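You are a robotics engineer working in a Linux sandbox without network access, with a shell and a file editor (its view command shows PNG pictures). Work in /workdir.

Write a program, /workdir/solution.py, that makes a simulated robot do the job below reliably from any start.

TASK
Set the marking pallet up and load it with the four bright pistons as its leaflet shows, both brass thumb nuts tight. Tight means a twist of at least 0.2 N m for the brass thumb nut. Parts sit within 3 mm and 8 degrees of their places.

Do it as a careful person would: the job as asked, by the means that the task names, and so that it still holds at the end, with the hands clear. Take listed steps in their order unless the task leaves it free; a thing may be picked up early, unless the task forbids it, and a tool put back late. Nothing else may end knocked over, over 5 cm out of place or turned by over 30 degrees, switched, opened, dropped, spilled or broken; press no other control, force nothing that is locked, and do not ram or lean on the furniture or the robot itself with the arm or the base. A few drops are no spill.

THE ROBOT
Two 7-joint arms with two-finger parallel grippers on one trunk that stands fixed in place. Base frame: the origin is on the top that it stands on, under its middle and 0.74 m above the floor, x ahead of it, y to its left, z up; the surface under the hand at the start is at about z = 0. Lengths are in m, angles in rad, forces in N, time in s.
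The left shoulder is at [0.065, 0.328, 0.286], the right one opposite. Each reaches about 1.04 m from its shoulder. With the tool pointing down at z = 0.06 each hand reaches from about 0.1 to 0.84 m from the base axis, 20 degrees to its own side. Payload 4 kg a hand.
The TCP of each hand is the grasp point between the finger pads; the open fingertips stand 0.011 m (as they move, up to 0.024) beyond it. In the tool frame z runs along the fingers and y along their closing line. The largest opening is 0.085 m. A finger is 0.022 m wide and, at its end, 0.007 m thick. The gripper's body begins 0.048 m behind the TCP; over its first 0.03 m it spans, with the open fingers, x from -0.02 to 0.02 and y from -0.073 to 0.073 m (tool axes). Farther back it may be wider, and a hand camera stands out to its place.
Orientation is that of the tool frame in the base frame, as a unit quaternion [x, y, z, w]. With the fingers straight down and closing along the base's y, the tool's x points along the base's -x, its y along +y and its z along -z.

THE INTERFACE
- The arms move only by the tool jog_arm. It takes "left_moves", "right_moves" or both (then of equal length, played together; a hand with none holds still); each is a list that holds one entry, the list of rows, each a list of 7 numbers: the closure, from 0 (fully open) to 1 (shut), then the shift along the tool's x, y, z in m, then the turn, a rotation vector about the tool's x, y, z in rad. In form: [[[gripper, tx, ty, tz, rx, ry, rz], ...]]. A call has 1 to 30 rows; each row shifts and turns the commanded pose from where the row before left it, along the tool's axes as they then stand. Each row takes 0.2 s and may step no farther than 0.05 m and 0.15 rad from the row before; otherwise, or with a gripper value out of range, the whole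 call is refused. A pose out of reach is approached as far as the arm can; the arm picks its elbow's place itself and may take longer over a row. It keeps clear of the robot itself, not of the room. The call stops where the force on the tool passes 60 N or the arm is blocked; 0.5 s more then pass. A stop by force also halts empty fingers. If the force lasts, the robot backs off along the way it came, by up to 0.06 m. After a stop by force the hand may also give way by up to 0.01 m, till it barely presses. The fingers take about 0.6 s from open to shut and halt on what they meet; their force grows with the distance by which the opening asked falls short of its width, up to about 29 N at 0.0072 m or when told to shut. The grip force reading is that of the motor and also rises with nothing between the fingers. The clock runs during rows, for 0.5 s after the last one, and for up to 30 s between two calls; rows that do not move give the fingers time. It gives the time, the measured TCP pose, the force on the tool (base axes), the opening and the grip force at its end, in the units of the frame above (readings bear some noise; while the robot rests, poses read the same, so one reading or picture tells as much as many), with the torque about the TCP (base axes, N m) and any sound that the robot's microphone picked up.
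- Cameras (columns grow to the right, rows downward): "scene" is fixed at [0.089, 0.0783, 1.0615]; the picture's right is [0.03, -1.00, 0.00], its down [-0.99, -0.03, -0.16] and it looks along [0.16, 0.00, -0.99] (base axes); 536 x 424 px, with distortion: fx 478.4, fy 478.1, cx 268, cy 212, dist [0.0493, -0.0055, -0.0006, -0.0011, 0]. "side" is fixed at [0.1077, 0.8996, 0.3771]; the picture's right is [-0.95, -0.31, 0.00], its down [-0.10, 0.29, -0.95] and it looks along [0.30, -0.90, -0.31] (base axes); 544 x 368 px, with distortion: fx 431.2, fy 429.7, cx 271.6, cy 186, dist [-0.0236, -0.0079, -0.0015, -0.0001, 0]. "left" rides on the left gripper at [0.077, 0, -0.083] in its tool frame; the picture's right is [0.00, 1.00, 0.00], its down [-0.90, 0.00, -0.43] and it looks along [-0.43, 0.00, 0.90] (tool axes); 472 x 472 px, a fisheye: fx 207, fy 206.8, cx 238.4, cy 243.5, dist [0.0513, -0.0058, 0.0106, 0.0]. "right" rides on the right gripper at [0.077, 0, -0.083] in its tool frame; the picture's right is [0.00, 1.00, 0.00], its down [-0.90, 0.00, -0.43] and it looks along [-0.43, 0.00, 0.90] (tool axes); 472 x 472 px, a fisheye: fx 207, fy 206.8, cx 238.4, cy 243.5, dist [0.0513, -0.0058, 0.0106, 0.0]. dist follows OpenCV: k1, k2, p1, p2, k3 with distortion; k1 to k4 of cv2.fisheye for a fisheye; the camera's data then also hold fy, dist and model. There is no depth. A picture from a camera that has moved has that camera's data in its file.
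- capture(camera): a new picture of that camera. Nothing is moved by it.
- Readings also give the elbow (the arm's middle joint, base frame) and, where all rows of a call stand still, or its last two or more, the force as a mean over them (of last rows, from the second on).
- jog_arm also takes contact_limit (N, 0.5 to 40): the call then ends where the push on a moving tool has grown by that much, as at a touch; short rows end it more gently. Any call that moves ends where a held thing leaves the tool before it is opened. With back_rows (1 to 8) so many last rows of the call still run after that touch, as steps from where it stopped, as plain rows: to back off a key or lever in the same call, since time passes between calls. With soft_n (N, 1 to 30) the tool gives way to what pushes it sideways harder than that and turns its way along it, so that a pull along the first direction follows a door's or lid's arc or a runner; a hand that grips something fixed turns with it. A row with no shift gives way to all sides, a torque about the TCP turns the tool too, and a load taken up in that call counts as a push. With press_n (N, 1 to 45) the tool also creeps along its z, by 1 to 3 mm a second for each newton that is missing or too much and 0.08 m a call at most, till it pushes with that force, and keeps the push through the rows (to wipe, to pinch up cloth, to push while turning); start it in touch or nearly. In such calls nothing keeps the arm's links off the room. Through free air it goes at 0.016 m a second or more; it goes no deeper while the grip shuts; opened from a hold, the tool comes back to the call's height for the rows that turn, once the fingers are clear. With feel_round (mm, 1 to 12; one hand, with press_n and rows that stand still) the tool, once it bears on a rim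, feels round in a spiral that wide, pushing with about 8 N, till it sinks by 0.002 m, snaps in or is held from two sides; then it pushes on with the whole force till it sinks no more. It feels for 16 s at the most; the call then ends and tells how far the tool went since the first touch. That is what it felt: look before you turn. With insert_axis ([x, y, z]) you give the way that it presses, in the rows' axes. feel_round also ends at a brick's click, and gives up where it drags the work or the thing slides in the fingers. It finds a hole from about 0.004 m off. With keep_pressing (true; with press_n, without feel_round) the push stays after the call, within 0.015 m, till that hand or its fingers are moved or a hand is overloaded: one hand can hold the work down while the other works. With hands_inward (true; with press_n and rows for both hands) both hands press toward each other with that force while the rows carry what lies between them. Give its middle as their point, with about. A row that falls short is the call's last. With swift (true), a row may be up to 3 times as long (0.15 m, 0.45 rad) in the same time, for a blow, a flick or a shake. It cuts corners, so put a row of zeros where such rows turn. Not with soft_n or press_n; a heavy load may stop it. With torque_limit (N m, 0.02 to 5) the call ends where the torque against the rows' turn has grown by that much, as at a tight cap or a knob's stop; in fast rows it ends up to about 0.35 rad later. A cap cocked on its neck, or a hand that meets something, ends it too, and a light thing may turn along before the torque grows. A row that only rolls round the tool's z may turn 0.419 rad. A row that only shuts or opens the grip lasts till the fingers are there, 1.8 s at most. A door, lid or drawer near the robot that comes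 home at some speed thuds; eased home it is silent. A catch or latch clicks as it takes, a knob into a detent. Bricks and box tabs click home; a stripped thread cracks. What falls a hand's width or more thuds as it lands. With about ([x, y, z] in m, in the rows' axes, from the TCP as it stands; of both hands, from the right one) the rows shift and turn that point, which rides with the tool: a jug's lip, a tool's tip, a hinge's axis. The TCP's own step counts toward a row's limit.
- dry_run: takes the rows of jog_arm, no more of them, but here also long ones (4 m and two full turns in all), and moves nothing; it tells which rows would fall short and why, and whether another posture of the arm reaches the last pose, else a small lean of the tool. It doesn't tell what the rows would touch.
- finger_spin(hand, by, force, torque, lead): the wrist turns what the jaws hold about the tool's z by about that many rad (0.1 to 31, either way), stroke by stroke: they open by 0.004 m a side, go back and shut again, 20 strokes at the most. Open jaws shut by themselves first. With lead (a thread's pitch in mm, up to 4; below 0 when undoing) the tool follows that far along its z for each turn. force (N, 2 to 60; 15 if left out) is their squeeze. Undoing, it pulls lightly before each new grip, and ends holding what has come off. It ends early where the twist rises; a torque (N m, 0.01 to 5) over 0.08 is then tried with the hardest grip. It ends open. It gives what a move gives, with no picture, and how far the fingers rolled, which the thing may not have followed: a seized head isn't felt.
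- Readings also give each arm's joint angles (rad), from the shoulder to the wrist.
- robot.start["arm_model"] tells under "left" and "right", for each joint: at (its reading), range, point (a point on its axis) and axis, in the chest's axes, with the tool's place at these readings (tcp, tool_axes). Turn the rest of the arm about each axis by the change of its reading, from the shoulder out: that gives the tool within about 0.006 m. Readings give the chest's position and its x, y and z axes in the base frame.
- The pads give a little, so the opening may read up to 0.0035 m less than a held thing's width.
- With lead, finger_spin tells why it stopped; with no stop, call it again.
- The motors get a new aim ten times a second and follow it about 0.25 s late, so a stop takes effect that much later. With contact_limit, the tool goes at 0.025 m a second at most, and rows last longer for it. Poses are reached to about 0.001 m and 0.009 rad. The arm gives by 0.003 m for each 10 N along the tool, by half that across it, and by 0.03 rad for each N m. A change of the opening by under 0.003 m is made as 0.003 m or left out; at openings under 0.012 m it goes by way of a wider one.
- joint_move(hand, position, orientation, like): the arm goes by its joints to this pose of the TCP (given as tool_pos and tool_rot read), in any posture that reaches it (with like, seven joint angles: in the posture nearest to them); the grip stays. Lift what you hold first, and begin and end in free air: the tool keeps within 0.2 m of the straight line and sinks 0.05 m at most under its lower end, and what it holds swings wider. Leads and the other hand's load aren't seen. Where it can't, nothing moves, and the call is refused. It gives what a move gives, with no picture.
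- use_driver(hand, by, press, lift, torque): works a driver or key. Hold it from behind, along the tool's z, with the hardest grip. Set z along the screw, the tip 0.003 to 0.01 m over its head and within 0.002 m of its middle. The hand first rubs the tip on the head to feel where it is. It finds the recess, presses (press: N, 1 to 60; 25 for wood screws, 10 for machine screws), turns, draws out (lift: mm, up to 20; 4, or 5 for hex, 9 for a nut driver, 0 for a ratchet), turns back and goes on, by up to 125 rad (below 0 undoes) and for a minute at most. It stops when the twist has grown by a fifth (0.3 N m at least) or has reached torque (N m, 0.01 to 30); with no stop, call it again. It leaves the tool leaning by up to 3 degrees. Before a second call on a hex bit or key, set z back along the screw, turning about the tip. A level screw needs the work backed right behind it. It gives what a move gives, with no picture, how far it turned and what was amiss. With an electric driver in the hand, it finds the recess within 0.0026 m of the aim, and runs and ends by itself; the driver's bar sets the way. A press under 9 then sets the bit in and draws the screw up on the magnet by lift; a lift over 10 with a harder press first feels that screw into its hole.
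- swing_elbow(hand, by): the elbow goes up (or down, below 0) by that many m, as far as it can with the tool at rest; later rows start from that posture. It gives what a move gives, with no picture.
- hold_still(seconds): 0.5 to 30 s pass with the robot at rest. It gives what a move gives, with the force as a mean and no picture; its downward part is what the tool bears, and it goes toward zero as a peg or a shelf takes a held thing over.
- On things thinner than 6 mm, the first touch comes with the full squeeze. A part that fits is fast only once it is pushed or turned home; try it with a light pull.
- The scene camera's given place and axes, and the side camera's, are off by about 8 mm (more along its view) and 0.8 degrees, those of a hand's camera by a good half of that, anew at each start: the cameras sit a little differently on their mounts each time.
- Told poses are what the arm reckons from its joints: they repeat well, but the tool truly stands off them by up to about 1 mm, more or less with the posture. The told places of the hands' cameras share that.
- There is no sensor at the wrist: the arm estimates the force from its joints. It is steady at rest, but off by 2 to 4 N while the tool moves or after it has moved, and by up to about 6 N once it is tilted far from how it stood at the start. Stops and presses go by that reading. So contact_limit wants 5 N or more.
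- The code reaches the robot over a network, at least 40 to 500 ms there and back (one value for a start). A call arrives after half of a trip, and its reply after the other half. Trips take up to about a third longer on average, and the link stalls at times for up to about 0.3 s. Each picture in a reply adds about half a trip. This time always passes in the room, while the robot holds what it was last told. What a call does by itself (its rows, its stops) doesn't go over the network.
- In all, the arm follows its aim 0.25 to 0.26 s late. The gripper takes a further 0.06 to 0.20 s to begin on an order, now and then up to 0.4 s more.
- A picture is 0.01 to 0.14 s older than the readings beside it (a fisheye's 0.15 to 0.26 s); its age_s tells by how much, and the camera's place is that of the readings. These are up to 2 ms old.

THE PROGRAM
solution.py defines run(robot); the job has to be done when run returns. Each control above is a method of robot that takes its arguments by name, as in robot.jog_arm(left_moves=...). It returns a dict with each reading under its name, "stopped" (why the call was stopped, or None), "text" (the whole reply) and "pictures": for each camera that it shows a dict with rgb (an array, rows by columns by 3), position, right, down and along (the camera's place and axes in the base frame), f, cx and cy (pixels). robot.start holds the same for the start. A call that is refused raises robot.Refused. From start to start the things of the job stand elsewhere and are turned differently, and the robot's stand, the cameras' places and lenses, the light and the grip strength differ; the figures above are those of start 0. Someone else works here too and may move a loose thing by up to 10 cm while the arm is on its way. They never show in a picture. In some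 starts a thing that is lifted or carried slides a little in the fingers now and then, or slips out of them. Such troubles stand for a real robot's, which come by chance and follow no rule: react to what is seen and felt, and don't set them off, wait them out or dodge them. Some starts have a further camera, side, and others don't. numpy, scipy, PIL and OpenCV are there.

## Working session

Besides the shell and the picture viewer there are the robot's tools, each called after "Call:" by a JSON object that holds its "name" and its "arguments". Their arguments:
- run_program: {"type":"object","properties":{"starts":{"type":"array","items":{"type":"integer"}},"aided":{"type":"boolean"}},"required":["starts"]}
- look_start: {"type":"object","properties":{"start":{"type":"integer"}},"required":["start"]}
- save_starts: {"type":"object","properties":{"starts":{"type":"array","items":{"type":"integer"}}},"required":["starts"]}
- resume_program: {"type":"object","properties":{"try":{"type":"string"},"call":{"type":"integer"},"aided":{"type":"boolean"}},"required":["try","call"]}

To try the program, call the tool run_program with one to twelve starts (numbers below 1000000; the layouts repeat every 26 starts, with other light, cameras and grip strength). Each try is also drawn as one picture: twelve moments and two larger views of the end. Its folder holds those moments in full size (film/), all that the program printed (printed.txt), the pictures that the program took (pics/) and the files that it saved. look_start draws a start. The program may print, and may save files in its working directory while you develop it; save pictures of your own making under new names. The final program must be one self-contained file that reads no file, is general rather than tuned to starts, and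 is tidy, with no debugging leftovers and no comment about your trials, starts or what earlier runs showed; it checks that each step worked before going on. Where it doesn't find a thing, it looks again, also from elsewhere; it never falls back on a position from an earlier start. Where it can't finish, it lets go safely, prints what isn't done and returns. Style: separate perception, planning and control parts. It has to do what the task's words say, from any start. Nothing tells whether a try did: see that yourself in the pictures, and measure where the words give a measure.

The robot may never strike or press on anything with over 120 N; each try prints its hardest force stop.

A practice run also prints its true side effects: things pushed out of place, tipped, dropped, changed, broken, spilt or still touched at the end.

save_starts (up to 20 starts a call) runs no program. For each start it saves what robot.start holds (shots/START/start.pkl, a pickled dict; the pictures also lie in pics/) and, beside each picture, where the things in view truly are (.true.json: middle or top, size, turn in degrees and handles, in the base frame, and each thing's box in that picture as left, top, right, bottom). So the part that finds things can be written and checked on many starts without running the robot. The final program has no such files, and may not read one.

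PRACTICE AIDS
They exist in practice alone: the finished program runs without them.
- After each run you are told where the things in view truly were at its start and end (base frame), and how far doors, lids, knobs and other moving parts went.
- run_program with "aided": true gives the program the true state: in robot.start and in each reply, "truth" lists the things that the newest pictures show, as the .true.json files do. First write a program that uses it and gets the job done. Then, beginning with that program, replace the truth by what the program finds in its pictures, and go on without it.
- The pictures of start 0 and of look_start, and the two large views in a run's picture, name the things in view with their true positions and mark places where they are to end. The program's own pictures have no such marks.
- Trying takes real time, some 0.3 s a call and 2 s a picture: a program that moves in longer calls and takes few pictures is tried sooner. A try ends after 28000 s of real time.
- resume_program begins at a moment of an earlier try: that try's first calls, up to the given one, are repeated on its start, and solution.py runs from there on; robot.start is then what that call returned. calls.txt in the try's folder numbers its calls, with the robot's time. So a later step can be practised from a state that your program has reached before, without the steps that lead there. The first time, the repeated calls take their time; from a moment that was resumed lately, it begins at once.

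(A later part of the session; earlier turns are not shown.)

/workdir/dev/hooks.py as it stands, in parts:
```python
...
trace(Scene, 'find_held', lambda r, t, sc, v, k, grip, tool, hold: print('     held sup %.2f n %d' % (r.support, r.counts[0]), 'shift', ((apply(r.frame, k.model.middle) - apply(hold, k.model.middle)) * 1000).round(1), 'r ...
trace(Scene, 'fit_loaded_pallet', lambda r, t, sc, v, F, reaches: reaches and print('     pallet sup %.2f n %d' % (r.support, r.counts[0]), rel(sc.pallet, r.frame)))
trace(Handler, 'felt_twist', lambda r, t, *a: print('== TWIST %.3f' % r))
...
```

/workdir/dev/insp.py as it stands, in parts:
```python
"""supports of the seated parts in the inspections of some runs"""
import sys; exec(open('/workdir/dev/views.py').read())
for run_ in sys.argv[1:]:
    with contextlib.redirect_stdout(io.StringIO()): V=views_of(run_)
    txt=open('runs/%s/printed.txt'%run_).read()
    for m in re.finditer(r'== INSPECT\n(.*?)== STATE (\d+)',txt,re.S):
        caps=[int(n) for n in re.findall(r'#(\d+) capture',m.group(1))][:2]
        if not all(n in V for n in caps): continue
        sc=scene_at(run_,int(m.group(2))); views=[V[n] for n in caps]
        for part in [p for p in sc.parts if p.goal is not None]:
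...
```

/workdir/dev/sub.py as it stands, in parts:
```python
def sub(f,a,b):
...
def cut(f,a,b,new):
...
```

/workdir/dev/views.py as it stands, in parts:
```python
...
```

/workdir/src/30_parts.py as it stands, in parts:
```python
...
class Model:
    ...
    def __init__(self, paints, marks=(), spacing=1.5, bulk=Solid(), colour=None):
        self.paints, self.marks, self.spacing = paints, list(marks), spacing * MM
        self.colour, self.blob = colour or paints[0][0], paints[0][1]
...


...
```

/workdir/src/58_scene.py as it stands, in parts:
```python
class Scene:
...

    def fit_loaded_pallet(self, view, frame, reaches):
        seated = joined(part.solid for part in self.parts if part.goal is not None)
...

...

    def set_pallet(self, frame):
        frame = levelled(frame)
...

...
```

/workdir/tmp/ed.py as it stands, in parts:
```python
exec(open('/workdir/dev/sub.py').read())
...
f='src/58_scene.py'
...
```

```bash
cd /workdir && python3 - <<'E'
exec(open('dev/sub.py').read())
cut('src/58_scene.py','    def fit_loaded_pallet(','    def set_pallet(','''    def loaded_pallet(self):
        """The pallet and what is seated on it as one model, for the load hides many of the pallet's own edges."""
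        paints, bulk = list(PALLET.paints), PALLET.bulk
        for part in [p for p in self.parts if p.goal is not None]:
            frame = inverse(self.pallet) @ part.frame
            if part.kind in PISTONS:
                bulk += part.kind.model.solid.moved(frame).grown(MM)
            else:
                paints += [(colour, solid.moved(frame)) for colour, solid in part.kind.model.paints]
        return Model(paints, PALLET.marks, PALLET.spacing / MM, bulk)

    def fit_pallet(self, model, view, frame, reaches):
        loose = joined(part.solid for part in self.parts if part.goal is None).grown(0.5 * MM)
        return fit_edges(model, frame, [(view, view.blockers + loose)], (4, 4, 0.4, 0.1, 0.1, 2), reaches)

    def follow_pallet(self, view):
        """Fits the pallet in a new picture; small differences are mostly the arm's errors and count only in part."""
        model = self.loaded_pallet()
        fit = self.fit_pallet(model, view, self.pallet, (3, 2, 1.5, 1.5))
        if fit.counts[0] > 60 and fit.support < SURE:
            anew = levelled(find_pallet(view).frame)
            anew = anew @ flat_pose(0, 0, 0, np.pi * (anew[:, 0] @ self.pallet[:, 0] < 0))
            fits = [self.fit_pallet(model, view, frame, (6, 4, 3, 2, 1.5)) for frame in (self.pallet, anew)]
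            fit = max([fit] + [f for f in fits if f.counts[0] > 60], key=lambda f: f.support)
        if fit.counts[0] > 60 and fit.support > SURE:
            distance, _ = gap(fit.frame, self.pallet)
            moved = distance > 1.5 * MM and fit.support > self.fit_pallet(model, view, self.pallet, ()).support + 0.2
            self.set_pallet(between(self.pallet, fit.frame, 1.0 if moved else 0.4 * min(1, MM / distance)))

''')
sub('src/30_parts.py','self.paints, self.marks, self.spacing = paints, list(marks), spacing * MM','self.paints, self.marks, self.spacing, self.bulk = paints, list(marks), spacing * MM, bulk')
sub('dev/hooks.py',"trace(Scene, 'fit_loaded_pallet', lambda r, t, sc, v, F, reaches:","trace(Scene, 'fit_pallet', lambda r, t, sc, m, v, F, reaches:")
E
cat > dev/pal.py <<'E'
"""pallet fits, bare model against loaded model, in the pictures where the pallet was followed"""
import sys; exec(open('/workdir/dev/views.py').read())
for run_ in sys.argv[1:]:
    with contextlib.redirect_stdout(io.StringIO()): V=views_of(run_)
    txt=open('runs/%s/printed.txt'%run_).read()
    for m in re.finditer(r'#(\d+) capture\n((?:     [hst].*\n)*)     pallet sup',txt):
        n=int(m.group(1))
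        if n not in V: continue
        try: sc=scene_at(run_,n-1)
        except IndexError: continue
        v=V[n]; t=time.process_time()
        new=sc.fit_pallet(sc.loaded_pallet(),v,sc.pallet,(3,2,1.5,1.5)); t=time.process_time()-t
        bl=v.blockers+sc.solids().grown(.5*MM)
        old=fit_edges(PALLET,sc.pallet,[(v,bl)],(4,4,.4,.1,.1,2),(3,2,1.5,1.5))
        at=lambda f:((f.frame@inverse(sc.pallet))@np.r_[v.tool[:2,3],.03,1]-np.r_[v.tool[:2,3],.03,1])[:2]*1000
        print(run_,n,sc.next_kind().name.replace(' ','_'),'%.2f %d %.2f %d'%(old.support,old.counts[0],new.support,new.counts[0]),'%.2f %.2f %.2f %.2f'%(norm(at(old)),norm(at(new)),norm(at(old)-at(new)),t),flush=True)
E
export OMP_NUM_THREADS=1 OPENBLAS_NUM_THREADS=1; (python3 dev/pal.py 030_start62 030_start63 030_start66 029_start52 > tmp/r1 2>&1 & python3 dev/pal.py 030_start67 029_start55 029_start59 029_start53 > tmp/r2 2>&1; wait); python3 - <<'E'
import collections,numpy as np
S=collections.defaultdict(list)
for l in open('/workdir/tmp/r1').readlines()+open('/workdir/tmp/r2').readlines():
    w=l.split()
    if len(w)!=11: print(l[:150]); continue
    S[w[2]].append([float(x) for x in w[3:]])
    if float(w[9])>0.9 or float(w[5])<.68: print(l.strip())
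np.set_printoptions(precision=2,suppress=True)
for k,v in S.items(): v=np.array(v); print(k,len(v),np.median(v,0),'min',v[:,[0,2]].min(0),'max',v[:,4:7].max(0))
E
```

```text
     pallet sup 0.94 n 656 d [ 0.2 -0.  -0.3] r [ 0.  -0.1 -0. ]

     pallet sup 0.82 n 513 d [-0.1  0.  -0.1] r [ 0.  -0.1 -0. ]

     pallet sup 0.81 n 568 d [-0.  -0.2 -0.2] r [ 0.  -0.1 -0.1]

     pallet sup 0.88 n 614 d [ 0.1  0.  -0.3] r [ 0. -0.  0.]

     pallet sup 0.81 n 540 d [-0.4 -0.1 -0. ] r [-0. -0.  0.]

     pallet sup 0.78 n 583 d [-0.1 -0.3 -0.5] r [-0. -0.  0.]

     pallet sup 0.79 n 667 d [ 0.1  0.3 -0.4] r [ 0.1 -0.   0. ]

     pallet sup 0.85 n 656 d [ 0.1  0.1 -0. ] r [-0.  -0.1 -0. ]

     pallet sup 0.80 n 534 d [-0.2  0.2  0.1] r [-0.1 -0.  -0. ]

     pallet sup 0.76 n 563 d [-0.2 -0.1  0.1] r [-0.1 -0.  -0. ]

     pallet sup 0.82 n 645 d [-0.2 -0.3  0.1] r [ 0.1 -0.  -0. ]

     pallet sup 0.76 n 521 d [-0.   0.1  0.3] r [ 0.1 -0.1 -0.1]

     pallet sup 0.74 n 542 d [ 0.1  0.2 -0.1] r [ 0.1 -0.1 -0.1]

     pallet sup 0.75 n 657 d [ 0.1  0.4 -0.2] r [ 0.1  0.  -0. ]

     pallet sup 0.85 n 463 d [0.1 0.4 0.5] r [ 0.  -0.  -0.1]

     pallet sup 0.88 n 291 d [0.2 0.  0.4] r [-0.  -0.1 -0. ]

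     pallet sup 0.86 n 376 d [0.1 0.3 0.4] r [ 0. -0.  0.]

     pallet sup 0.82 n 479 d [ 0.  -0.3 -0.1] r [-0.1  0.  -0. ]

     pallet sup 0.84 n 302 d [-0.2 -0.4 -0.1] r [-0.1  0.  -0.1]

     pallet sup 0.83 n 393 d [ 0.1 -0.5 -0.1] r [-0.1  0.  -0.1]

     pallet sup 0.83 n 627 d [-0.   0.1 -0.2] r [ 0.  -0.1 -0. ]

     pallet sup 0.79 n 443 d [-0.1 -0.   0.1] r [ 0.  -0.1 -0. ]

     pallet sup 0.78 n 518 d [-0.3 -0.1  0. ] r [ 0.  -0.1 -0. ]

     pallet sup 0.82 n 638 d [-0.2  0.1 -0.3] r [ 0.1 -0.  -0. ]

     pallet sup 0.79 n 440 d [-0.1 -0.1  0.2] r [ 0.1 -0.1 -0. ]

     pallet sup 0.79 n 520 d [-0.1 -0.1  0. ] r [ 0. -0. -0.]

     pallet sup 0.83 n 695 d [ 0.1  0.4 -0.3] r [ 0.1 -0.  -0. ]

     pallet sup 0.70 n 693 d [ 0.2 -0.1 -0.3] r [0. 0. 0.]

     pallet sup 0.66 n 549 d [-0.1 -0.2 -0. ] r [-0.  0.  0.]

030_start62 237 wide_piston 0.83 251 0.66 549 0.17 0.20 0.03 0.09
     pallet sup 0.75 n 609 d [-0.1 -0.4 -0.1] r [ 0. -0.  0.]

     pallet sup 0.75 n 649 d [0.2 0.  0.1] r [ 0.  -0.1  0. ]

     pallet sup 0.70 n 523 d [0.  0.2 0.3] r [-0.   0.   0.1]

     pallet sup 0.71 n 554 d [ 0.2  0.1 -0.1] r [-0. -0.  0.]

     pallet sup 0.78 n 643 d [ 0.3  0.3 -0.4] r [0. 0. 0.]

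     pallet sup 0.82 n 530 d [-0.2 -0.3 -0.3] r [ 0.1 -0.  -0. ]

     pallet sup 0.67 n 417 d [-0.3 -0.5  0.1] r [ 0.1 -0.   0. ]

030_start62 286 narrow_piston 0.80 190 0.67 417 0.47 0.56 0.10 0.09
     pallet sup 0.67 n 474 d [-0.2 -0.3 -0.1] r [ 0.1 -0.   0. ]

030_start62 291 narrow_piston 0.84 224 0.67 474 0.17 0.28 0.10 0.09
     pallet sup 0.79 n 425 d [0.1 0.2 0.4] r [-0.  0.  0.]

     pallet sup 0.76 n 356 d [0.1 0.3 0.2] r [-0. -0.  0.]

     pallet sup 0.75 n 389 d [-0.   0.2 -0. ] r [-0.  -0.1  0.1]

     pallet sup 0.74 n 514 d [-0.1  0.3 -0.4] r [0. 0. 0.]

     pallet sup 0.84 n 410 d [-0.2 -0.2  0.1] r [0.1 0.  0. ]

     pallet sup 0.82 n 304 d [-0.6 -0.2  0.2] r [ 0.1 -0.1 -0. ]

     pallet sup 0.83 n 356 d [-0.1 -0.2  0.1] r [ 0.1 -0.  -0. ]

     pallet sup 0.81 n 448 d [ 0.1  0.2 -0.4] r [-0. -0. -0.]

     pallet sup 0.78 n 488 d [ 0.  -0.2  0. ] r [-0.1  0.   0.1]

     pallet sup 0.81 n 449 d [-0.   0.3  0.2] r [-0.   0.   0.1]

     pallet sup 0.83 n 455 d [-0.1  0.2  0.2] r [-0.  -0.   0.1]

     pallet sup 0.84 n 476 d [ 0.2 -0.2  0. ] r [0. 0. 0.]

     pallet sup 0.84 n 464 d [ 0.2 -0.1  0. ] r [0.1 0.  0. ]

     pallet sup 0.82 n 426 d [-0.1  0.  -0. ] r [0.1 0.  0. ]

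     pallet sup 0.81 n 477 d [ 0.3  0.3 -0.2] r [-0.  0. -0.]

     pallet sup 0.17 n 466 d [-0.1  0.  -0. ] r [0.  0.  0.3]

030_start62 416 mask_plate 0.16 228 0.17 466 0.11 0.07 0.05 0.09
     pallet sup 0.11 n 424 d [-0.5  0.2  0.1] r [ 0.  -0.  -0.1]

030_start62 419 mask_plate 0.14 220 0.11 424 0.38 0.57 0.24 0.09
     pallet sup 0.35 n 499 d [-3.4  0.1  0.5] r [ 0.1 -0.2  0.1]

030_start62 424 mask_plate 0.58 235 0.35 499 3.06 3.44 0.39 0.09
     pallet sup 0.39 n 502 d [-0.1  0.1 -0.3] r [-0.  -0.   0.1]

030_start62 431 mask_plate 0.71 240 0.39 502 0.15 0.15 0.03 0.09
     pallet sup 0.78 n 374 d [-0.3  0.2  0.6] r [ 0.  0. -0.]

     pallet sup 0.77 n 326 d [-0.7  0.2  0.6] r [ 0. -0. -0.]

     pallet sup 0.79 n 421 d [-0.6  0.2  0.5] r [-0.   0.  -0.1]

     pallet sup 0.85 n 525 d [ 0.3 -0.4  0.6] r [-0.2  0.1  0.1]

     pallet sup 0.84 n 515 d [ 0.4 -0.5  0.4] r [-0.2 -0.   0.1]

     pallet sup 0.82 n 590 d [ 0.7 -0.7  0.2] r [-0.3  0.   0.1]

     pallet sup 0.79 n 459 d [0.3 0.5 0.2] r [ 0.1  0.2 -0. ]

     pallet sup 0.91 n 608 d [ 0.3 -0.1 -0.2] r [-0.  -0.1 -0. ]

     pallet sup 0.82 n 531 d [-0.3  0.   0.3] r [-0.  -0.2  0. ]

     pallet sup 0.81 n 582 d [-0.1  0.1  0.3] r [-0.  -0.2  0. ]

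     pallet sup 0.79 n 678 d [0.5 0.5 0.4] r [ 0.  -0.1  0. ]

     pallet sup 0.69 n 487 d [-0.   0.9  0.7] r [-0.  -0.1  0. ]

     pallet sup 0.77 n 579 d [-0.   0.8  0.5] r [ 0.  -0.2  0. ]

     pallet sup 0.81 n 691 d [-0.   0.3 -0.3] r [ 0.1 -0.1 -0. ]

     pallet sup 0.89 n 636 d [ 1.  -0.4  0.3] r [-0.1 -0.1  0. ]

     pallet sup 0.57 n 513 d [ 1.  -0.1  0.3] r [-0.1 -0.1  0.1]

030_start63 94 red_spigot 0.65 330 0.57 513 0.99 0.97 0.14 0.05
     pallet sup 0.67 n 622 d [ 1.1 -0.2  0.4] r [-0.1 -0.2  0.1]

030_start63 99 red_spigot 0.67 447 0.67 622 1.09 0.99 0.14 0.05
     pallet sup 0.82 n 697 d [-1.  -0.4  0.2] r [-0.  -0.1 -0.1]

     pallet sup 0.77 n 547 d [-1.3 -0.2 -0.1] r [ 0.  -0.1 -0.1]

     pallet sup 0.76 n 577 d [-1.  -0.1 -0.1] r [-0.  -0.1 -0.1]

     pallet sup 0.79 n 722 d [-1.3  0.2 -0.2] r [ 0.1 -0.  -0.1]

     pallet sup 0.84 n 435 d [ 1.  -0.3  0.2] r [-0.1 -0.   0. ]

     pallet sup 0.73 n 329 d [0.7 0.3 0.4] r [-0.1 -0.2  0.1]

     pallet sup 0.76 n 376 d [ 0.9 -0.2  0. ] r [-0.1 -0.1  0.1]

     pallet sup 0.87 n 690 d [-0.4 -0.2 -0. ] r [-0.1 -0.1  0.1]

     pallet sup 0.80 n 509 d [-0.6 -0.2  0.2] r [-0.1 -0.1  0.1]

     pallet sup 0.82 n 591 d [-0.3 -0.3  0.5] r [-0.1 -0.1  0.1]

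     pallet sup 0.82 n 530 d [-0.2 -0.2  0.8] r [-0.1 -0.1 -0. ]

     pallet sup 0.82 n 340 d [-0.4 -0.2  0.9] r [-0.1 -0.   0. ]

     pallet sup 0.84 n 450 d [-0.3 -0.1  0.8] r [-0.1 -0.   0. ]

     pallet sup 0.85 n 684 d [-0.  -0.5 -0.1] r [-0.3 -0.   0. ]

     pallet sup 0.78 n 465 d [-0.1  0.   0.2] r [-0.1 -0.   0.1]

     pallet sup 0.81 n 544 d [-0.1 -0.2 -0.1] r [-0.2 -0.1  0. ]

     pallet sup 0.86 n 765 d [-0.3  0.5 -0. ] r [ 0.  -0.  -0.1]

     pallet sup 0.69 n 682 d [ 0.2 -0.3  0.3] r [-0.1  0.  -0. ]

     pallet sup 0.68 n 575 d [ 0.2 -0.5  0.5] r [-0.2 -0.   0. ]

     pallet sup 0.76 n 630 d [ 0.2 -0.5  0.4] r [-0.2 -0.   0. ]

     pallet sup 0.78 n 643 d [ 0.5 -0.1  0. ] r [-0.1 -0.1  0. ]

     pallet sup 0.72 n 559 d [0.3 0.4 0.2] r [-0.3 -0.   0.1]

     pallet sup 0.73 n 601 d [0.3 0.2 0.2] r [-0.2 -0.   0.1]

     pallet sup 0.78 n 708 d [ 0.   0.7 -0. ] r [0.1 0.  0.1]

     pallet sup 0.79 n 525 d [ 0.2 -0.5  0.1] r [-0.2 -0.  -0. ]

     pallet sup 0.72 n 450 d [ 0.3 -0.3  0.1] r [-0.2 -0.   0. ]

     pallet sup 0.74 n 483 d [ 0.  -0.2 -0.2] r [-0.2 -0.   0. ]

     pallet sup 0.63 n 402 d [-0.1  0.7  0.5] r [ 0. -0. -0.]

030_start63 293 narrow_piston 0.83 209 0.63 402 0.63 0.70 0.11 0.09
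     pallet sup 0.69 n 360 d [-0.2  0.6  0.5] r [ 0.  -0.1 -0. ]

     pallet sup 0.71 n 381 d [-0.1  0.7  0.2] r [ 0.  -0.1 -0. ]

     pallet sup 0.77 n 565 d [-0.2  0.8  0.1] r [ 0.1 -0.  -0. ]

     pallet sup 0.73 n 390 d [-0.3 -0.6  0.2] r [-0.1  0.   0. ]

     pallet sup 0.79 n 282 d [-0.3 -0.7  0.5] r [-0.1  0.1  0.2]

     pallet sup 0.85 n 384 d [-0.7 -0.6  0.3] r [-0.1  0.1  0. ]

     pallet sup 0.81 n 512 d [ 0.1  0.2 -0.2] r [ 0.1 -0.1  0.1]

     pallet sup 0.76 n 433 d [0.7 0.4 0.5] r [-0.  -0.1  0. ]

     pallet sup 0.79 n 404 d [0.6 0.6 0.5] r [-0.  -0.1  0. ]

     pallet sup 0.82 n 357 d [0.6 0.5 0.6] r [-0.  -0.2  0. ]

     pallet sup 0.80 n 547 d [-0.1 -0.9 -0. ] r [-0.1 -0.1 -0.1]

     pallet sup 0.80 n 508 d [-0.4 -0.9 -0.1] r [-0.1 -0.  -0. ]

     pallet sup 0.83 n 483 d [-0.3 -0.7 -0.1] r [-0.2 -0.1 -0. ]

     pallet sup 0.81 n 512 d [-0.4  0.2 -0.4] r [ 0.  -0.1 -0. ]

     pallet sup 0.19 n 536 d [0.2 0.1 0.1] r [-0.  -0.1  0.1]

030_start63 395 mask_plate 0.15 221 0.19 536 0.86 0.23 0.68 0.11
     pallet sup 0.11 n 500 d [0.2 0.2 0.2] r [ 0.  -0.1 -0.1]

030_start63 398 mask_plate 0.15 213 0.11 500 0.18 0.29 0.11 0.10
     pallet sup 0.17 n 556 d [ 0.3 -0.3 -0.2] r [ 0.  -0.  -0.2]

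030_start63 403 mask_plate 0.30 224 0.17 556 0.43 0.47 0.05 0.11
     pallet sup 0.40 n 538 d [-0.2  0.3 -0.1] r [ 0.1  0.  -0.1]

030_start63 410 mask_plate 0.83 233 0.40 538 0.44 0.43 0.01 0.11
     pallet sup 0.83 n 502 d [0.4 0.3 0.2] r [-0.1 -0.   0.1]

     pallet sup 0.78 n 467 d [0.4 0.3 0.4] r [-0.1 -0.1  0.1]

     pallet sup 0.80 n 513 d [0.2 0.3 0.4] r [-0.2  0.   0.1]

     pallet sup 0.88 n 476 d [-0.  -0.7  0. ] r [-0.3  0.   0. ]

     pallet sup 0.89 n 466 d [ 0.1 -0.7  0. ] r [-0.3  0.   0.1]

     pallet sup 0.88 n 481 d [ 0.2 -0.8  0.1] r [-0.3  0.  -0. ]

     pallet sup 0.91 n 424 d [-0.2  0.6 -0.5] r [-0.   0.2 -0.1]

     pallet sup 0.93 n 661 d [-0.3  0.1 -0.3] r [-0.1 -0.1 -0. ]

     pallet sup 0.86 n 539 d [-0.6  0.2 -0.1] r [-0.1 -0.   0. ]

     pallet sup 0.84 n 582 d [-0.1  0.2 -0.4] r [-0.1 -0.  -0. ]

     pallet sup 0.89 n 668 d [ 0.2 -0.4 -0.1] r [ 0.  -0.2 -0. ]

     pallet sup 0.80 n 538 d [-0.1 -0.5  0.2] r [ 0.1 -0.2 -0. ]

     pallet sup 0.79 n 580 d [ 0.2 -0.3 -0.2] r [ 0.1 -0.2 -0. ]

     pallet sup 0.83 n 696 d [ 0.4  0.  -0.5] r [ 0.  -0.1  0. ]

     pallet sup 0.83 n 583 d [-0.1 -0.2  0.1] r [ 0.1 -0.2 -0. ]

     pallet sup 0.77 n 410 d [-0.2 -0.6 -0. ] r [ 0.1 -0.1  0. ]

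     pallet sup 0.75 n 482 d [-0.  -0.6 -0.4] r [ 0.1 -0.1  0. ]

     pallet sup 0.78 n 714 d [ 0.1  0.4 -0.1] r [-0.1 -0.1  0. ]

     pallet sup 0.72 n 480 d [-0.5  0.3 -0. ] r [-0. -0.  0.]

     pallet sup 0.73 n 541 d [-0.3  0.3 -0.2] r [-0.1 -0.1  0. ]

     pallet sup 0.80 n 720 d [ 0.1  0.4 -0.2] r [ 0.  -0.1 -0.1]

     pallet sup 0.88 n 662 d [-0.2  0.1 -0.3] r [-0.  -0.1 -0.1]

     pallet sup 0.80 n 523 d [-0.3  0.1 -0.1] r [-0.1 -0.  -0. ]

     pallet sup 0.85 n 619 d [-0.2  0.2  0.1] r [-0.1 -0.1 -0.1]

     pallet sup 0.82 n 539 d [-0.  -0.2  0.2] r [-0.1 -0.1 -0.1]

     pallet sup 0.79 n 318 d [ 0.3 -0.1  0.3] r [-0.  -0.   0.1]

     pallet sup 0.81 n 443 d [ 0.2 -0.   0.2] r [-0.  -0.1 -0. ]

     pallet sup 0.87 n 707 d [ 0.1 -0.1 -0.2] r [ 0. -0.  0.]

     pallet sup 0.83 n 617 d [-0.1 -0.1  0. ] r [-0. -0.  0.]

     pallet sup 0.85 n 670 d [-0.1 -0.   0.2] r [-0. -0. -0.]

     pallet sup 0.80 n 559 d [0.3 0.  0.2] r [-0.   0.   0.1]

     pallet sup 0.75 n 368 d [-0.1  0.1  0.3] r [-0.1  0.   0.1]

     pallet sup 0.80 n 467 d [-0.  -0.   0.3] r [-0.   0.   0.2]

     pallet sup 0.87 n 775 d [ 0.1 -0.1 -0.2] r [ 0.  -0.1  0. ]

     pallet sup 0.66 n 733 d [-0.1 -0.3  0. ] r [-0.1 -0.1  0. ]

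030_start66 237 wide_piston 0.71 292 0.66 733 0.29 0.32 0.16 0.11
     pallet sup 0.77 n 654 d [-0.  -0.6  0.1] r [-0.1 -0.2  0. ]

     pallet sup 0.80 n 676 d [-0.2 -0.4  0.1] r [-0.1 -0.2 -0. ]

     pallet sup 0.82 n 704 d [0.3 0.3 0.1] r [-0.  -0.3  0. ]

     pallet sup 0.72 n 562 d [-0.1  0.2  0.4] r [-0.1 -0.2  0. ]

     pallet sup 0.73 n 597 d [0.1 0.1 0.2] r [-0.1 -0.2  0. ]

     pallet sup 0.80 n 723 d [ 0.1  0.4 -0.3] r [ 0.  -0.1  0. ]

     pallet sup 0.81 n 479 d [0.  0.3 0.1] r [ 0.1 -0.2  0. ]

     pallet sup 0.65 n 358 d [-0.2  0.1  0.2] r [ 0.1 -0.1  0.1]

030_start66 290 narrow_piston 0.73 113 0.65 358 0.32 0.21 0.28 0.09
     pallet sup 0.64 n 401 d [-0.2  0.1  0.1] r [ 0.1 -0.1  0.1]

030_start66 295 narrow_piston 0.77 136 0.64 401 0.30 0.20 0.20 0.10
     pallet sup 0.86 n 500 d [-0.4 -0.2 -0.1] r [-0.1 -0.   0. ]

     pallet sup 0.69 n 319 d [-0.4 -0.6  0.2] r [-0.1 -0.1 -0. ]

     pallet sup 0.70 n 421 d [-0.4 -0.4  0. ] r [-0.1 -0.  -0. ]

     pallet sup 0.76 n 590 d [-0.  -0.1 -0.4] r [-0.  -0.1 -0. ]

     pallet sup 0.84 n 345 d [-0.1  0.  -0.1] r [-0.  -0.   0.1]

     pallet sup 0.78 n 239 d [-0.3 -0.   0.3] r [-0.1  0.   0.2]

     pallet sup 0.84 n 355 d [-0.  0. -0.] r [ 0.  0. -0.]

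     pallet sup 0.81 n 537 d [ 0.2  0.  -0.3] r [-0.1 -0.1  0. ]

     pallet sup 0.81 n 575 d [ 0.1  0.2 -0.1] r [-0.  -0.1  0. ]

     pallet sup 0.79 n 553 d [ 0.1  0.2 -0.2] r [-0.1 -0.   0. ]

     pallet sup 0.85 n 521 d [-0.1  0.4 -0.1] r [-0. -0.  0.]

     pallet sup 0.83 n 487 d [-0.  -0.3 -0.2] r [ 0.2 -0.2  0. ]

     pallet sup 0.80 n 447 d [ 0.  -0.5 -0.1] r [ 0.2 -0.2  0. ]

     pallet sup 0.77 n 348 d [-0.  -0.6  0. ] r [ 0.2 -0.2  0.1]

     pallet sup 0.81 n 568 d [ 0.1 -0.4 -0.4] r [ 0.  -0.1 -0. ]

     pallet sup 0.18 n 547 d [ 0.4 -0.1 -0.1] r [ 0.  -0.1  0.1]

030_start66 412 mask_plate 0.17 220 0.18 547 0.72 0.39 0.34 0.12
     pallet sup 0.10 n 503 d [-0.2 -0.2 -0. ] r [ 0.  -0.1  0. ]

030_start66 415 mask_plate 0.12 210 0.10 503 0.31 0.30 0.03 0.12
     pallet sup 0.24 n 565 d [ 0.3 -0.2  0.1] r [ 0.  -0.1 -0. ]

030_start66 420 mask_plate 0.47 221 0.24 565 0.32 0.34 0.03 0.12
     pallet sup 0.38 n 592 d [ 0.   0.2 -0.1] r [ 0.1 -0.1  0. ]

030_start66 427 mask_plate 0.84 233 0.38 592 0.16 0.14 0.02 0.12
     pallet sup 0.83 n 473 d [ 0.1 -0.   0.1] r [-0. -0. -0.]

     pallet sup 0.80 n 408 d [0.1 0.2 0.2] r [-0.  -0.1  0. ]

     pallet sup 0.83 n 491 d [ 0.1 -0.1  0.1] r [-0.  0. -0.]

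     pallet sup 0.84 n 573 d [-0.1 -0.2 -0.2] r [-0.1 -0.   0.1]

     pallet sup 0.87 n 505 d [-0.  -0.4  0.2] r [-0.2 -0.1  0. ]

     pallet sup 0.85 n 572 d [ 0.1 -0.3 -0.5] r [-0.1 -0.1  0. ]

     pallet sup 0.90 n 436 d [ 0.   0.2 -0.3] r [ 0.1  0.  -0. ]

     pallet sup 0.87 n 553 d [-0.3  0.   0.3] r [0. 0. 0.]

     pallet sup 0.80 n 415 d [0.1 0.1 0.3] r [0.1 0.1 0.1]

     pallet sup 0.81 n 513 d [-0.1  0.2 -0.1] r [0.1 0.  0.1]

     pallet sup 0.79 n 618 d [ 0.1 -0.2  0.2] r [-0.   0.  -0.1]

     pallet sup 0.76 n 459 d [ 0.4 -0.1  0.5] r [ 0.   0.  -0.1]

     pallet sup 0.76 n 542 d [ 0.5 -0.2  0.1] r [-0.   0.  -0.1]

     pallet sup 0.81 n 690 d [ 0.  -0.  -0.3] r [ 0.1  0.  -0. ]

     pallet sup 0.92 n 676 d [-0.2 -0.  -0.1] r [0.1 0.1 0. ]

     pallet sup 0.79 n 545 d [-0.1  0.2  0.2] r [0.1 0.  0. ]

     pallet sup 0.79 n 623 d [-0.3  0.5 -0.1] r [0.1 0.1 0.1]

     pallet sup 0.86 n 644 d [ 0.1 -0.5 -0. ] r [ 0. -0.  0.]

     pallet sup 0.78 n 513 d [ 0.1 -0.6  0.5] r [-0.  0.  0.]

     pallet sup 0.77 n 550 d [ 0.3 -0.3  0.2] r [0.  0.1 0.1]

     pallet sup 0.79 n 679 d [ 0.2 -0.2 -0.3] r [0.1 0.  0. ]

     pallet sup 0.85 n 621 d [ 0.   0.1 -0.1] r [0.1 0.  0.1]

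     pallet sup 0.83 n 535 d [-0.2  0.4  0.3] r [0.1 0.1 0. ]

     pallet sup 0.83 n 564 d [-0.1 -0.2 -0.2] r [0.1 0.  0.1]

     pallet sup 0.85 n 638 d [ 0.2 -0.1 -0.2] r [0.  0.1 0.1]

     pallet sup 0.84 n 562 d [-0.  -0.2  0.3] r [0.1 0.2 0. ]

     pallet sup 0.85 n 608 d [-0.  -0.1  0.1] r [0.1 0.1 0. ]

     pallet sup 0.78 n 495 d [ 0.1 -0.2  0.2] r [0. 0. 0.]

     pallet sup 0.81 n 278 d [-0.2 -0.3  0.6] r [0.  0.1 0.1]
< truncated lines 443-686 >
     pallet sup 0.83 n 479 d [ 0.6 -0.1  0.1] r [ 0.2  0.1 -0. ]

030_start67 658 thumb_nut 0.83 54 0.83 479 0.36 0.62 0.98 0.10
     pallet sup 0.83 n 478 d [0.5 0.  0.1] r [ 0.3  0.1 -0. ]

     pallet sup 0.85 n 602 d [-0.1  0.5  0.9] r [ 0.1 -0.2 -0.1]

     pallet sup 0.81 n 415 d [-0.1  0.3  1. ] r [ 0.2 -0.2 -0. ]

     pallet sup 0.82 n 500 d [-0.1  0.4  0.7] r [ 0.2 -0.2 -0. ]

     pallet sup 0.91 n 620 d [-0.1  0.2  0. ] r [ 0.1 -0.2 -0. ]

     pallet sup 0.82 n 547 d [ 0.1 -0.5  0.2] r [ 0.2 -0.3  0. ]

     pallet sup 0.81 n 589 d [ 0.3  0.  -0.1] r [ 0.2 -0.3  0. ]

     pallet sup 0.82 n 678 d [-0.  -0.6 -0.2] r [-0.1 -0.  -0. ]

     pallet sup 0.86 n 582 d [-0.3  0.   1. ] r [0.1 0.2 0. ]

     pallet sup 0.79 n 467 d [ 0.5 -0.1  0.3] r [0.  0.2 0.1]

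     pallet sup 0.78 n 549 d [ 0.1 -0.1  0.7] r [ 0.   0.2 -0. ]

     pallet sup 0.85 n 667 d [-0.5  0.2  0.2] r [-0.1  0.1  0. ]

     pallet sup 0.76 n 531 d [-0.3 -0.3  0.4] r [-0.1  0.1  0.1]

     pallet sup 0.76 n 580 d [-0.3 -0.1  0.1] r [-0.1  0.1  0.1]

     pallet sup 0.79 n 712 d [-0.3 -0.3 -0.3] r [-0.1  0.   0.1]

     pallet sup 0.88 n 668 d [-0.1  0.2 -0.1] r [-0.1 -0.2 -0. ]

     pallet sup 0.83 n 580 d [ 0.4  0.6 -0. ] r [-0.3 -0.2  0. ]

     pallet sup 0.86 n 635 d [ 0.2  0.6 -0.1] r [-0.2 -0.2  0. ]

     pallet sup 0.87 n 690 d [-0.3 -0.3 -0.4] r [-0.1 -0.   0.1]

     pallet sup 0.81 n 592 d [-0.3 -0.2  0.3] r [-0.2 -0.1  0.1]

     pallet sup 0.84 n 656 d [-0.1 -0.1 -0.4] r [-0.1 -0.1  0.1]

     pallet sup 0.81 n 499 d [0.2 0.2 1. ] r [-0.1 -0.1  0.1]

     pallet sup 0.79 n 280 d [-0.  -0.3  1.1] r [-0.1 -0.3 -0. ]

     pallet sup 0.82 n 407 d [ 0.1 -0.4  0.7] r [-0.1 -0.2  0.1]

     pallet sup 0.85 n 805 d [ 0.6  0.8 -0.6] r [-0.  -0.2  0.1]

     pallet sup 0.78 n 587 d [ 0.4 -0.  -0.5] r [-0.2 -0.2  0.1]

     pallet sup 0.80 n 661 d [ 0.5  0.1 -0.4] r [-0.1 -0.3  0.1]

     pallet sup 0.85 n 788 d [-0.5 -0.1  0.1] r [-0.1 -0.   0. ]

     pallet sup 0.81 n 759 d [-1.2  0.1 -0. ] r [ 0.3  0.3 -0. ]

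     pallet sup 0.75 n 639 d [-0.7 -0.3  0.1] r [ 0.4  0.3 -0. ]

     pallet sup 0.75 n 660 d [-0.9 -0.   0.2] r [ 0.4  0.3 -0. ]

     pallet sup 0.83 n 690 d [1.6 0.4 0.2] r [-0.  -0.2  0. ]

     pallet sup 0.69 n 541 d [1.6 0.3 0.7] r [-0.  -0.2  0. ]

     pallet sup 0.73 n 607 d [1.7 0.2 0.5] r [-0.  -0.2 -0. ]

     pallet sup 0.80 n 705 d [ 0.8 -0.4 -0. ] r [-0.2 -0.  -0.1]

     pallet sup 0.81 n 606 d [-1.3 -0.3  0.9] r [ 0.1  0.1 -0.1]

     pallet sup 0.78 n 449 d [-1.  -0.6  0.3] r [ 0.1  0.2 -0.1]

     pallet sup 0.81 n 533 d [-0.9 -0.6  1. ] r [ 0.2  0.1 -0.1]

     pallet sup 0.82 n 545 d [-0.1  1.2 -0.5] r [ 0.2  0.2 -0. ]

     pallet sup 0.65 n 334 d [ 0.1  0.1 -0.1] r [0.4 0.2 0.1]

029_start55 315 narrow_piston 0.81 121 0.65 334 0.39 0.10 0.47 0.10
     pallet sup 0.65 n 390 d [-0.3  0.4 -0.2] r [0.3 0.1 0.1]

029_start55 320 narrow_piston 0.83 161 0.65 390 0.98 0.41 0.66 0.10
     pallet sup 0.81 n 561 d [ 0.6  0.2 -0.1] r [-0.2 -0.  -0.1]

     pallet sup 0.87 n 462 d [-0.2  0.5  0.3] r [ 0.2 -0.1  0. ]

     pallet sup 0.81 n 336 d [-0.3  0.   0.5] r [ 0.3 -0.1  0. ]

     pallet sup 0.83 n 395 d [-0.4  0.4  0.3] r [ 0.3 -0.2  0. ]

     pallet sup 0.85 n 501 d [ 0.  -0.2 -0.3] r [-0.2 -0.  -0.1]

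     pallet sup 0.80 n 527 d [-0.3  0.9  0.2] r [ 0.1 -0.  -0.1]

     pallet sup 0.83 n 497 d [-0.4  0.9  0.5] r [ 0.2 -0.  -0.1]

     pallet sup 0.82 n 400 d [-0.1  0.7  0.3] r [ 0.2 -0.1 -0.1]

     pallet sup 0.85 n 410 d [-0.  -0.8  0.9] r [-0.1  0.1  0. ]

     pallet sup 0.85 n 386 d [ 0.1 -0.9  1. ] r [-0.1  0.1  0. ]

     pallet sup 0.87 n 362 d [ 0.2 -0.8  0.6] r [-0.1  0.1  0. ]

     pallet sup 0.87 n 534 d [ 0.2 -0.9 -0.3] r [-0.2 -0.  -0. ]

     pallet sup 0.18 n 503 d [0.3 0.6 0.1] r [ 0.1 -0.1 -0.2]

029_start55 414 mask_plate 0.19 239 0.18 503 1.15 0.65 0.67 0.10
     pallet sup 0.10 n 458 d [0.5 0.6 0.2] r [-0.  -0.   0.4]

029_start55 417 mask_plate 0.10 213 0.10 458 0.62 0.78 1.04 0.10
     pallet sup 0.28 n 515 d [0.1 0.8 0.2] r [-0.  -0.1 -0.1]

029_start55 422 mask_plate 0.48 235 0.28 515 0.87 0.81 0.11 0.09
     pallet sup 0.42 n 536 d [ 0.3 -0.5 -0. ] r [-0.  -0.1  0. ]

029_start55 429 mask_plate 0.75 245 0.42 536 0.61 0.56 0.07 0.10
     pallet sup 0.85 n 408 d [ 0.3  0.4 -0. ] r [ 0.3  0.  -0. ]

     pallet sup 0.81 n 389 d [-0.4  0.3  0.2] r [ 0.4  0.  -0. ]

     pallet sup 0.83 n 415 d [ 0.1  0.5 -0. ] r [ 0.3  0.  -0. ]

     pallet sup 0.87 n 614 d [-0.7 -0.2  0.4] r [0.4 0.2 0. ]

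     pallet sup 0.81 n 611 d [-0.7 -0.5  0.4] r [0.4 0.3 0. ]

     pallet sup 0.86 n 619 d [-0.5  0.1  0.5] r [0.4 0.1 0.1]

     pallet sup 0.82 n 436 d [ 0.7 -1.1 -0.4] r [-0.2  0.1 -0.1]

     pallet sup 0.94 n 672 d [-0.  -0.1 -0.2] r [-0.  0.  0.]

     pallet sup 0.85 n 552 d [ 0.1 -0.   0.2] r [ 0.1  0.1 -0. ]

     pallet sup 0.83 n 595 d [-0.1 -0.1 -0.2] r [-0.   0.1 -0. ]

     pallet sup 0.80 n 456 d [-0.5  0.5  0.8] r [ 0.1 -0.   0. ]

     pallet sup 0.80 n 344 d [-0.2  0.2  0.3] r [ 0. -0.  0.]

     pallet sup 0.79 n 405 d [-0.1  0.4  0.3] r [-0. -0.  0.]

     pallet sup 0.84 n 691 d [-0.1  0.1 -0.4] r [ 0.1 -0.1  0. ]

     pallet sup 0.87 n 655 d [-0.1 -0.2  0.1] r [ 0.1 -0.  -0. ]

     pallet sup 0.83 n 538 d [ 0.2 -0.   0.2] r [ 0.   0.1 -0. ]

     pallet sup 0.80 n 577 d [ 0.1 -0.2 -0.1] r [0. 0. 0.]

     pallet sup 0.83 n 606 d [0.3 0.1 0.2] r [-0.   0.1 -0. ]

     pallet sup 0.80 n 457 d [ 0.  -0.1  0.4] r [0.1 0.1 0. ]

     pallet sup 0.77 n 521 d [ 0.1  0.  -0. ] r [0.  0.1 0. ]

     pallet sup 0.81 n 723 d [ 0.2  0.  -0.2] r [ 0.1 -0.1 -0. ]

     pallet sup 0.88 n 660 d [-0.1 -0.2 -0.3] r [ 0.1 -0.   0. ]

     pallet sup 0.84 n 576 d [-0.4 -0.2 -0.2] r [0.2 0.  0. ]

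     pallet sup 0.84 n 624 d [-0.  -0.2  0.1] r [ 0.2  0.  -0. ]

     pallet sup 0.88 n 681 d [ 0.2  0.  -0.2] r [ 0. -0. -0.]

     pallet sup 0.84 n 571 d [-0.   0.1  0.2] r [ 0.2 -0.   0.1]

     pallet sup 0.87 n 646 d [-0.1 -0.1 -0.4] r [ 0.1 -0.   0. ]

     pallet sup 0.84 n 632 d [ 0.2 -0.2  0.6] r [ 0.1 -0.  -0.1]

     pallet sup 0.85 n 447 d [-0.1 -0.3  0.7] r [ 0.1 -0.   0. ]

     pallet sup 0.85 n 515 d [-0.1 -0.5  0.4] r [ 0.1 -0.  -0. ]

     pallet sup 0.86 n 518 d [0.5 0.2 0.7] r [0.1 0.  0.1]

     pallet sup 0.85 n 315 d [0.5 0.  0.7] r [ 0.1  0.  -0. ]

     pallet sup 0.85 n 415 d [0.1 0.3 0.6] r [0.1 0.  0.1]

     pallet sup 0.88 n 785 d [ 0.2  0.5 -0.2] r [ 0.  -0.1 -0. ]

     pallet sup 0.72 n 715 d [ 0.1  0.4 -0.1] r [-0.1 -0.1 -0. ]

     pallet sup 0.72 n 602 d [0.  0.2 0.3] r [-0. -0. -0.]

     pallet sup 0.77 n 651 d [-0.1  0.3 -0. ] r [-0.1 -0.  -0. ]

     pallet sup 0.87 n 730 d [ 0.1 -0.1  0. ] r [ 0.1 -0.   0.1]

     pallet sup 0.83 n 416 d [ 0.3 -0.8 -0.7] r [-0.1 -0.1  0.1]

029_start59 266 wide_piston 0.93 161 0.83 416 1.24 0.86 1.04 0.10
     pallet sup 0.74 n 271 d [-0.5 -1.  -0.1] r [-0.   0.  -0.2]

     pallet sup 0.88 n 728 d [-0.6  0.8  0. ] r [ 0.1 -0.   0.2]

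     pallet sup 0.87 n 730 d [ 0.2 -0.3 -0.1] r [ 0.1 -0.   0. ]

     pallet sup 0.81 n 465 d [ 0.3 -0.6 -0.3] r [ 0.  -0.1 -0.1]

     pallet sup 0.79 n 275 d [-0.4 -0.9 -0.3] r [-0.  -0.  -0.1]

     pallet sup 0.87 n 727 d [-0.8  0.9 -0.3] r [ 0.1 -0.   0.1]

     pallet sup 0.83 n 699 d [-0.7  0.5  0.2] r [-0.2 -0.   0.1]

     pallet sup 0.75 n 582 d [-0.7  0.8  0.3] r [-0.2 -0.   0.1]

     pallet sup 0.76 n 605 d [-0.9  0.8  0.1] r [-0.2 -0.   0.1]

     pallet sup 0.81 n 730 d [-0.9  0.8 -0.1] r [ 0. -0.  0.]

     pallet sup 0.81 n 486 d [ 0.3 -0.1  0.4] r [0.1 0.1 0.1]

     pallet sup 0.76 n 423 d [ 0.1 -0.2  0.5] r [0.1 0.1 0.1]

     pallet sup 0.80 n 449 d [ 0.  -0.2  0.8] r [0.1 0.1 0.1]

     pallet sup 0.75 n 504 d [0.2 0.4 0. ] r [ 0.1  0.  -0. ]

     pallet sup 0.73 n 431 d [0.2 0.2 0.3] r [ 0.1 -0.  -0. ]

     pallet sup 0.76 n 469 d [ 0.3  0.2 -0.2] r [0.1 0.  0. ]

     pallet sup 0.78 n 586 d [ 0.3  0.3 -0.4] r [-0.  -0.  -0.1]

     pallet sup 0.82 n 405 d [0.4 0.5 0.2] r [0.  0.1 0. ]

     pallet sup 0.88 n 270 d [0.1 0.  0.3] r [ 0.  -0.   0.1]

     pallet sup 0.89 n 353 d [-0.1 -0.4  0.1] r [0.  0.1 0. ]

     pallet sup 0.84 n 527 d [ 0.   0.  -0.2] r [ 0.1 -0.   0. ]

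     pallet sup 0.83 n 565 d [-0.  -0.1  0.7] r [-0.  0. -0.]

     pallet sup 0.82 n 527 d [0.3 0.3 0.8] r [-0.  0. -0.]

     pallet sup 0.85 n 489 d [-0.3  0.   0.5] r [-0.1  0.   0. ]

     pallet sup 0.86 n 582 d [ 0.  -0.3 -0. ] r [-0.  0.  0.]

     pallet sup 0.85 n 517 d [-0.   0.   0.3] r [0. 0. 0.]

     pallet sup 0.84 n 490 d [-0.5 -0.1  0.2] r [0.1 0.  0.1]

     pallet sup 0.83 n 567 d [ 0.3  0.1 -0.3] r [ 0.1 -0.   0. ]

     pallet sup 0.16 n 548 d [ 0.6 -0.3 -0.1] r [ 0.  -0.   0.1]

029_start59 485 mask_plate 0.15 241 0.16 548 0.42 0.67 0.94 0.12
     pallet sup 0.10 n 496 d [-0.1  0.4 -0.6] r [-0.   0.  -0.1]

029_start59 488 mask_plate 0.12 231 0.10 496 0.70 0.38 0.50 0.11
     pallet sup 0.24 n 566 d [0.6 0.2 0.1] r [ 0.   0.1 -0.1]

029_start59 493 mask_plate 0.44 240 0.24 566 0.30 0.67 0.40 0.11
     pallet sup 0.40 n 592 d [-0.   0.1 -0.6] r [-0.  -0.   0.1]

029_start59 500 mask_plate 0.85 236 0.40 592 0.11 0.14 0.03 0.11
     pallet sup 0.89 n 524 d [-0.1 -0.1  0.3] r [-0.  -0.1  0.1]

     pallet sup 0.89 n 528 d [-0.1  0.1  0.5] r [ 0.  -0.1  0.1]

     pallet sup 0.89 n 533 d [0.2 0.  0.2] r [-0.1 -0.1  0.1]

     pallet sup 0.90 n 518 d [ 0.  -0.1  0.4] r [-0.  -0.1  0.1]

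     pallet sup 0.89 n 494 d [ 0.  -0.1  0.6] r [ 0.  -0.   0.1]

     pallet sup 0.87 n 522 d [ 0.1 -0.4  0.4] r [-0.  -0.1  0.1]

     pallet sup 0.92 n 448 d [ 0.   0.1 -0.2] r [ 0.1 -0.3 -0.1]

     pallet sup 0.90 n 661 d [0.1 0.1 0.2] r [-0.  -0.  -0.1]

     pallet sup 0.82 n 540 d [0.3 0.3 0.2] r [ 0.  -0.1 -0. ]

     pallet sup 0.79 n 581 d [0.2 0.2 0.2] r [-0. -0. -0.]

     pallet sup 0.80 n 542 d [-0.5 -0.2  0.5] r [-0.1 -0.1 -0.1]

     pallet sup 0.79 n 440 d [-0.2  0.2  0.1] r [ 0. -0.  0.]

     pallet sup 0.77 n 503 d [-0.2 -0.2  0.3] r [-0. -0.  0.]

     pallet sup 0.80 n 666 d [-0.1  0.5  0. ] r [ 0.  -0.1  0. ]

     pallet sup 0.88 n 664 d [-0.1 -0.6  0.2] r [-0.1 -0.1 -0. ]

     pallet sup 0.75 n 546 d [ 0.1 -0.5  0.4] r [-0.1 -0.1 -0.1]

     pallet sup 0.76 n 605 d [ 0.2 -0.4 -0. ] r [-0.1 -0.1 -0.1]

     pallet sup 0.77 n 655 d [-0.3 -0.   0.3] r [-0.1 -0.   0. ]

     pallet sup 0.73 n 425 d [0.1 0.2 0.2] r [-0. -0.  0.]

     pallet sup 0.73 n 482 d [0.2 0.  0.3] r [-0.1 -0.  -0. ]

     pallet sup 0.76 n 662 d [-0.1  0.3  0.1] r [-0.1 -0.1 -0. ]

     pallet sup 0.83 n 612 d [-0.3 -0.2  0.4] r [-0.1 -0.1  0.1]

     pallet sup 0.77 n 446 d [-0.  -0.3  0.6] r [-0.1 -0.2  0.1]

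     pallet sup 0.79 n 523 d [ 0.  -0.1  0.3] r [-0.1 -0.2  0.1]

     pallet sup 0.80 n 478 d [-0.6  0.   0.6] r [ 0.  -0.1  0. ]

     pallet sup 0.83 n 289 d [-0.6 -0.   0.7] r [-0.  -0.2 -0. ]

     pallet sup 0.84 n 416 d [-0.2 -0.3  0.6] r [-0.  -0.1 -0. ]

     pallet sup 0.82 n 449 d [-0.2 -0.1  0.5] r [ 0.  -0.1 -0.1]

     pallet sup 0.74 n 351 d [-0.2  0.3  0.8] r [-0.1 -0.1 -0.1]

     pallet sup 0.78 n 391 d [-0.1  0.1  0.3] r [-0.1 -0.1  0. ]

     pallet sup 0.79 n 502 d [ 0.1 -0.4  0.4] r [ 0.   0.1 -0.1]

     pallet sup 0.75 n 352 d [-0.2  0.5  0.5] r [ 0.1  0.1 -0. ]

     pallet sup 0.77 n 410 d [-0.  -0.1  0.3] r [ 0.   0.1 -0. ]

     pallet sup 0.81 n 717 d [-0.1  0.1 -0.1] r [-0.  -0.1  0. ]

     pallet sup 0.69 n 667 d [-0.1  0.1  0.4] r [-0.   0.1 -0.1]

     pallet sup 0.70 n 562 d [ 0.  -0.3  0.3] r [-0.  -0.1 -0. ]

     pallet sup 0.76 n 604 d [-0.1 -0.4  0.2] r [-0.  -0.  -0.1]

     pallet sup 0.77 n 643 d [ 0.2 -0.1  0.5] r [-0.  -0.1  0. ]

     pallet sup 0.70 n 521 d [-0.  -0.3  0.4] r [-0.1 -0.1  0.1]

     pallet sup 0.73 n 599 d [-0.1 -0.1  0.3] r [-0.1 -0.1  0. ]

     pallet sup 0.75 n 661 d [0.1 0.2 0.2] r [-0.  -0.1  0. ]

     pallet sup 0.77 n 574 d [-0.3 -0.2  0.3] r [-0.1 -0.1 -0. ]

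     pallet sup 0.70 n 455 d [-0.2 -0.1  0.4] r [-0.1 -0.1 -0. ]

     pallet sup 0.70 n 488 d [-0.  -0.3  0.1] r [-0.1 -0.  -0. ]

     pallet sup 0.81 n 426 d [0.2 0.3 0.8] r [-0.1 -0.  -0. ]

     pallet sup 0.78 n 358 d [-0.1  0.3  0.8] r [-0.  -0.1  0. ]

     pallet sup 0.75 n 387 d [-0.2  0.   0.7] r [-0.1 -0.2  0. ]

     pallet sup 0.72 n 520 d [-0.1  0.4  0.1] r [-0.  -0.1  0. ]

     pallet sup 0.81 n 441 d [-0.  -0.1 -0. ] r [-0.1  0.  -0.1]

     pallet sup 0.79 n 320 d [-0.4  0.1  0.3] r [-0.1 -0.1 -0.1]

     pallet sup 0.81 n 386 d [-0.1  0.1  0. ] r [-0.1 -0.1 -0.1]

     pallet sup 0.77 n 457 d [0.  0.1 0. ] r [-0.1 -0.1  0. ]

     pallet sup 0.75 n 489 d [-0.3 -0.1  0.5] r [-0. -0. -0.]

     pallet sup 0.76 n 474 d [-0.5  0.1  0.5] r [-0.1 -0.1 -0. ]

     pallet sup 0.81 n 453 d [-0.1 -0.   0.5] r [-0.  -0.1 -0. ]

     pallet sup 0.80 n 440 d [-0.  -0.   0.2] r [-0.  0. -0.]

     pallet sup 0.80 n 447 d [0.1 0.1 0.2] r [-0. -0. -0.]

     pallet sup 0.77 n 410 d [0.  0.1 0.1] r [-0.1 -0.  -0. ]

     pallet sup 0.79 n 494 d [ 0.5  0.2 -0.2] r [-0.  -0.1  0.1]

     pallet sup 0.15 n 445 d [ 0.3 -0.2  0.2] r [ 0.  -0.   0.2]

029_start53 419 mask_plate 0.16 233 0.15 445 0.87 0.34 0.62 0.10
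     pallet sup 0.07 n 407 d [ 1.1 -0.3 -0. ] r [ 0.  -0.   0.3]

029_start53 422 mask_plate 0.10 218 0.07 407 0.26 1.15 1.16 0.10
     pallet sup 0.30 n 459 d [-0.1 -0.4  0.8] r [-0.1  0.   0. ]

029_start53 427 mask_plate 0.49 233 0.30 459 0.45 0.42 0.07 0.10
     pallet sup 0.45 n 517 d [-0.2  0.   0.2] r [-0.   0.   0.1]

029_start53 434 mask_plate 0.85 238 0.45 517 0.31 0.31 0.01 0.10
     pallet sup 0.86 n 320 d [ 0.  -0.3  0.3] r [0.1 0.2 0.1]

     pallet sup 0.82 n 285 d [ 0.1 -0.4  0.6] r [0.1 0.1 0.1]

     pallet sup 0.87 n 378 d [ 0.2 -0.4  0.2] r [0.2 0.1 0.1]

     pallet sup 0.75 n 483 d [ 0.3 -0.7  1.1] r [ 0.1  0.1 -0.1]

     pallet sup 0.73 n 474 d [ 0.1 -0.6  1.5] r [ 0.1  0.2 -0.2]

     pallet sup 0.76 n 488 d [ 0.1 -0.7  1. ] r [ 0.2  0.2 -0.1]

     pallet sup 0.89 n 483 d [ 0.4 -0.1  0.1] r [ 0.   0.4 -0. ]

blue_spigot 56 [  0.81 540.     0.81 581.5    0.35   0.34   0.     0.05] min [0.68 0.68] max [0.84 0.83 0.09]
red_spigot 56 [  0.77 398.     0.78 578.5    0.33   0.39   0.08   0.07] min [0.65 0.57] max [1.42 1.41 0.18]
index_pin 104 [  0.9  220.5    0.83 526.5    0.32   0.33   0.11   0.09] min [0.65 0.69] max [1.21 1.07 0.53]
wide_piston 64 [  0.88 264.     0.75 634.5    0.4    0.41   0.11   0.1 ] min [0.71 0.66] max [1.69 1.7  1.04]
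narrow_piston 56 [  0.88 228.     0.75 458.5    0.38   0.39   0.11   0.1 ] min [0.73 0.63] max [1.31 1.32 0.66]
key 36 [  0.91 229.5    0.81 373.     0.36   0.33   0.09   0.1 ] min [0.55 0.65] max [4.05 4.22 3.38]
spacer_sleeve 56 [  0.91 258.     0.81 468.5    0.35   0.35   0.09   0.1 ] min [0.75 0.69] max [1.2  1.08 0.23]
mask_plate 32 [  0.24 233.     0.18 511.5    0.4    0.39   0.11   0.1 ] min [0.08 0.07] max [3.06 3.44 1.72]
thumb_nut 65 [  0.91 146.     0.84 474.     0.42   0.48   0.22   0.12] min [0.43 0.66] max [4.15 4.05 0.98]
```

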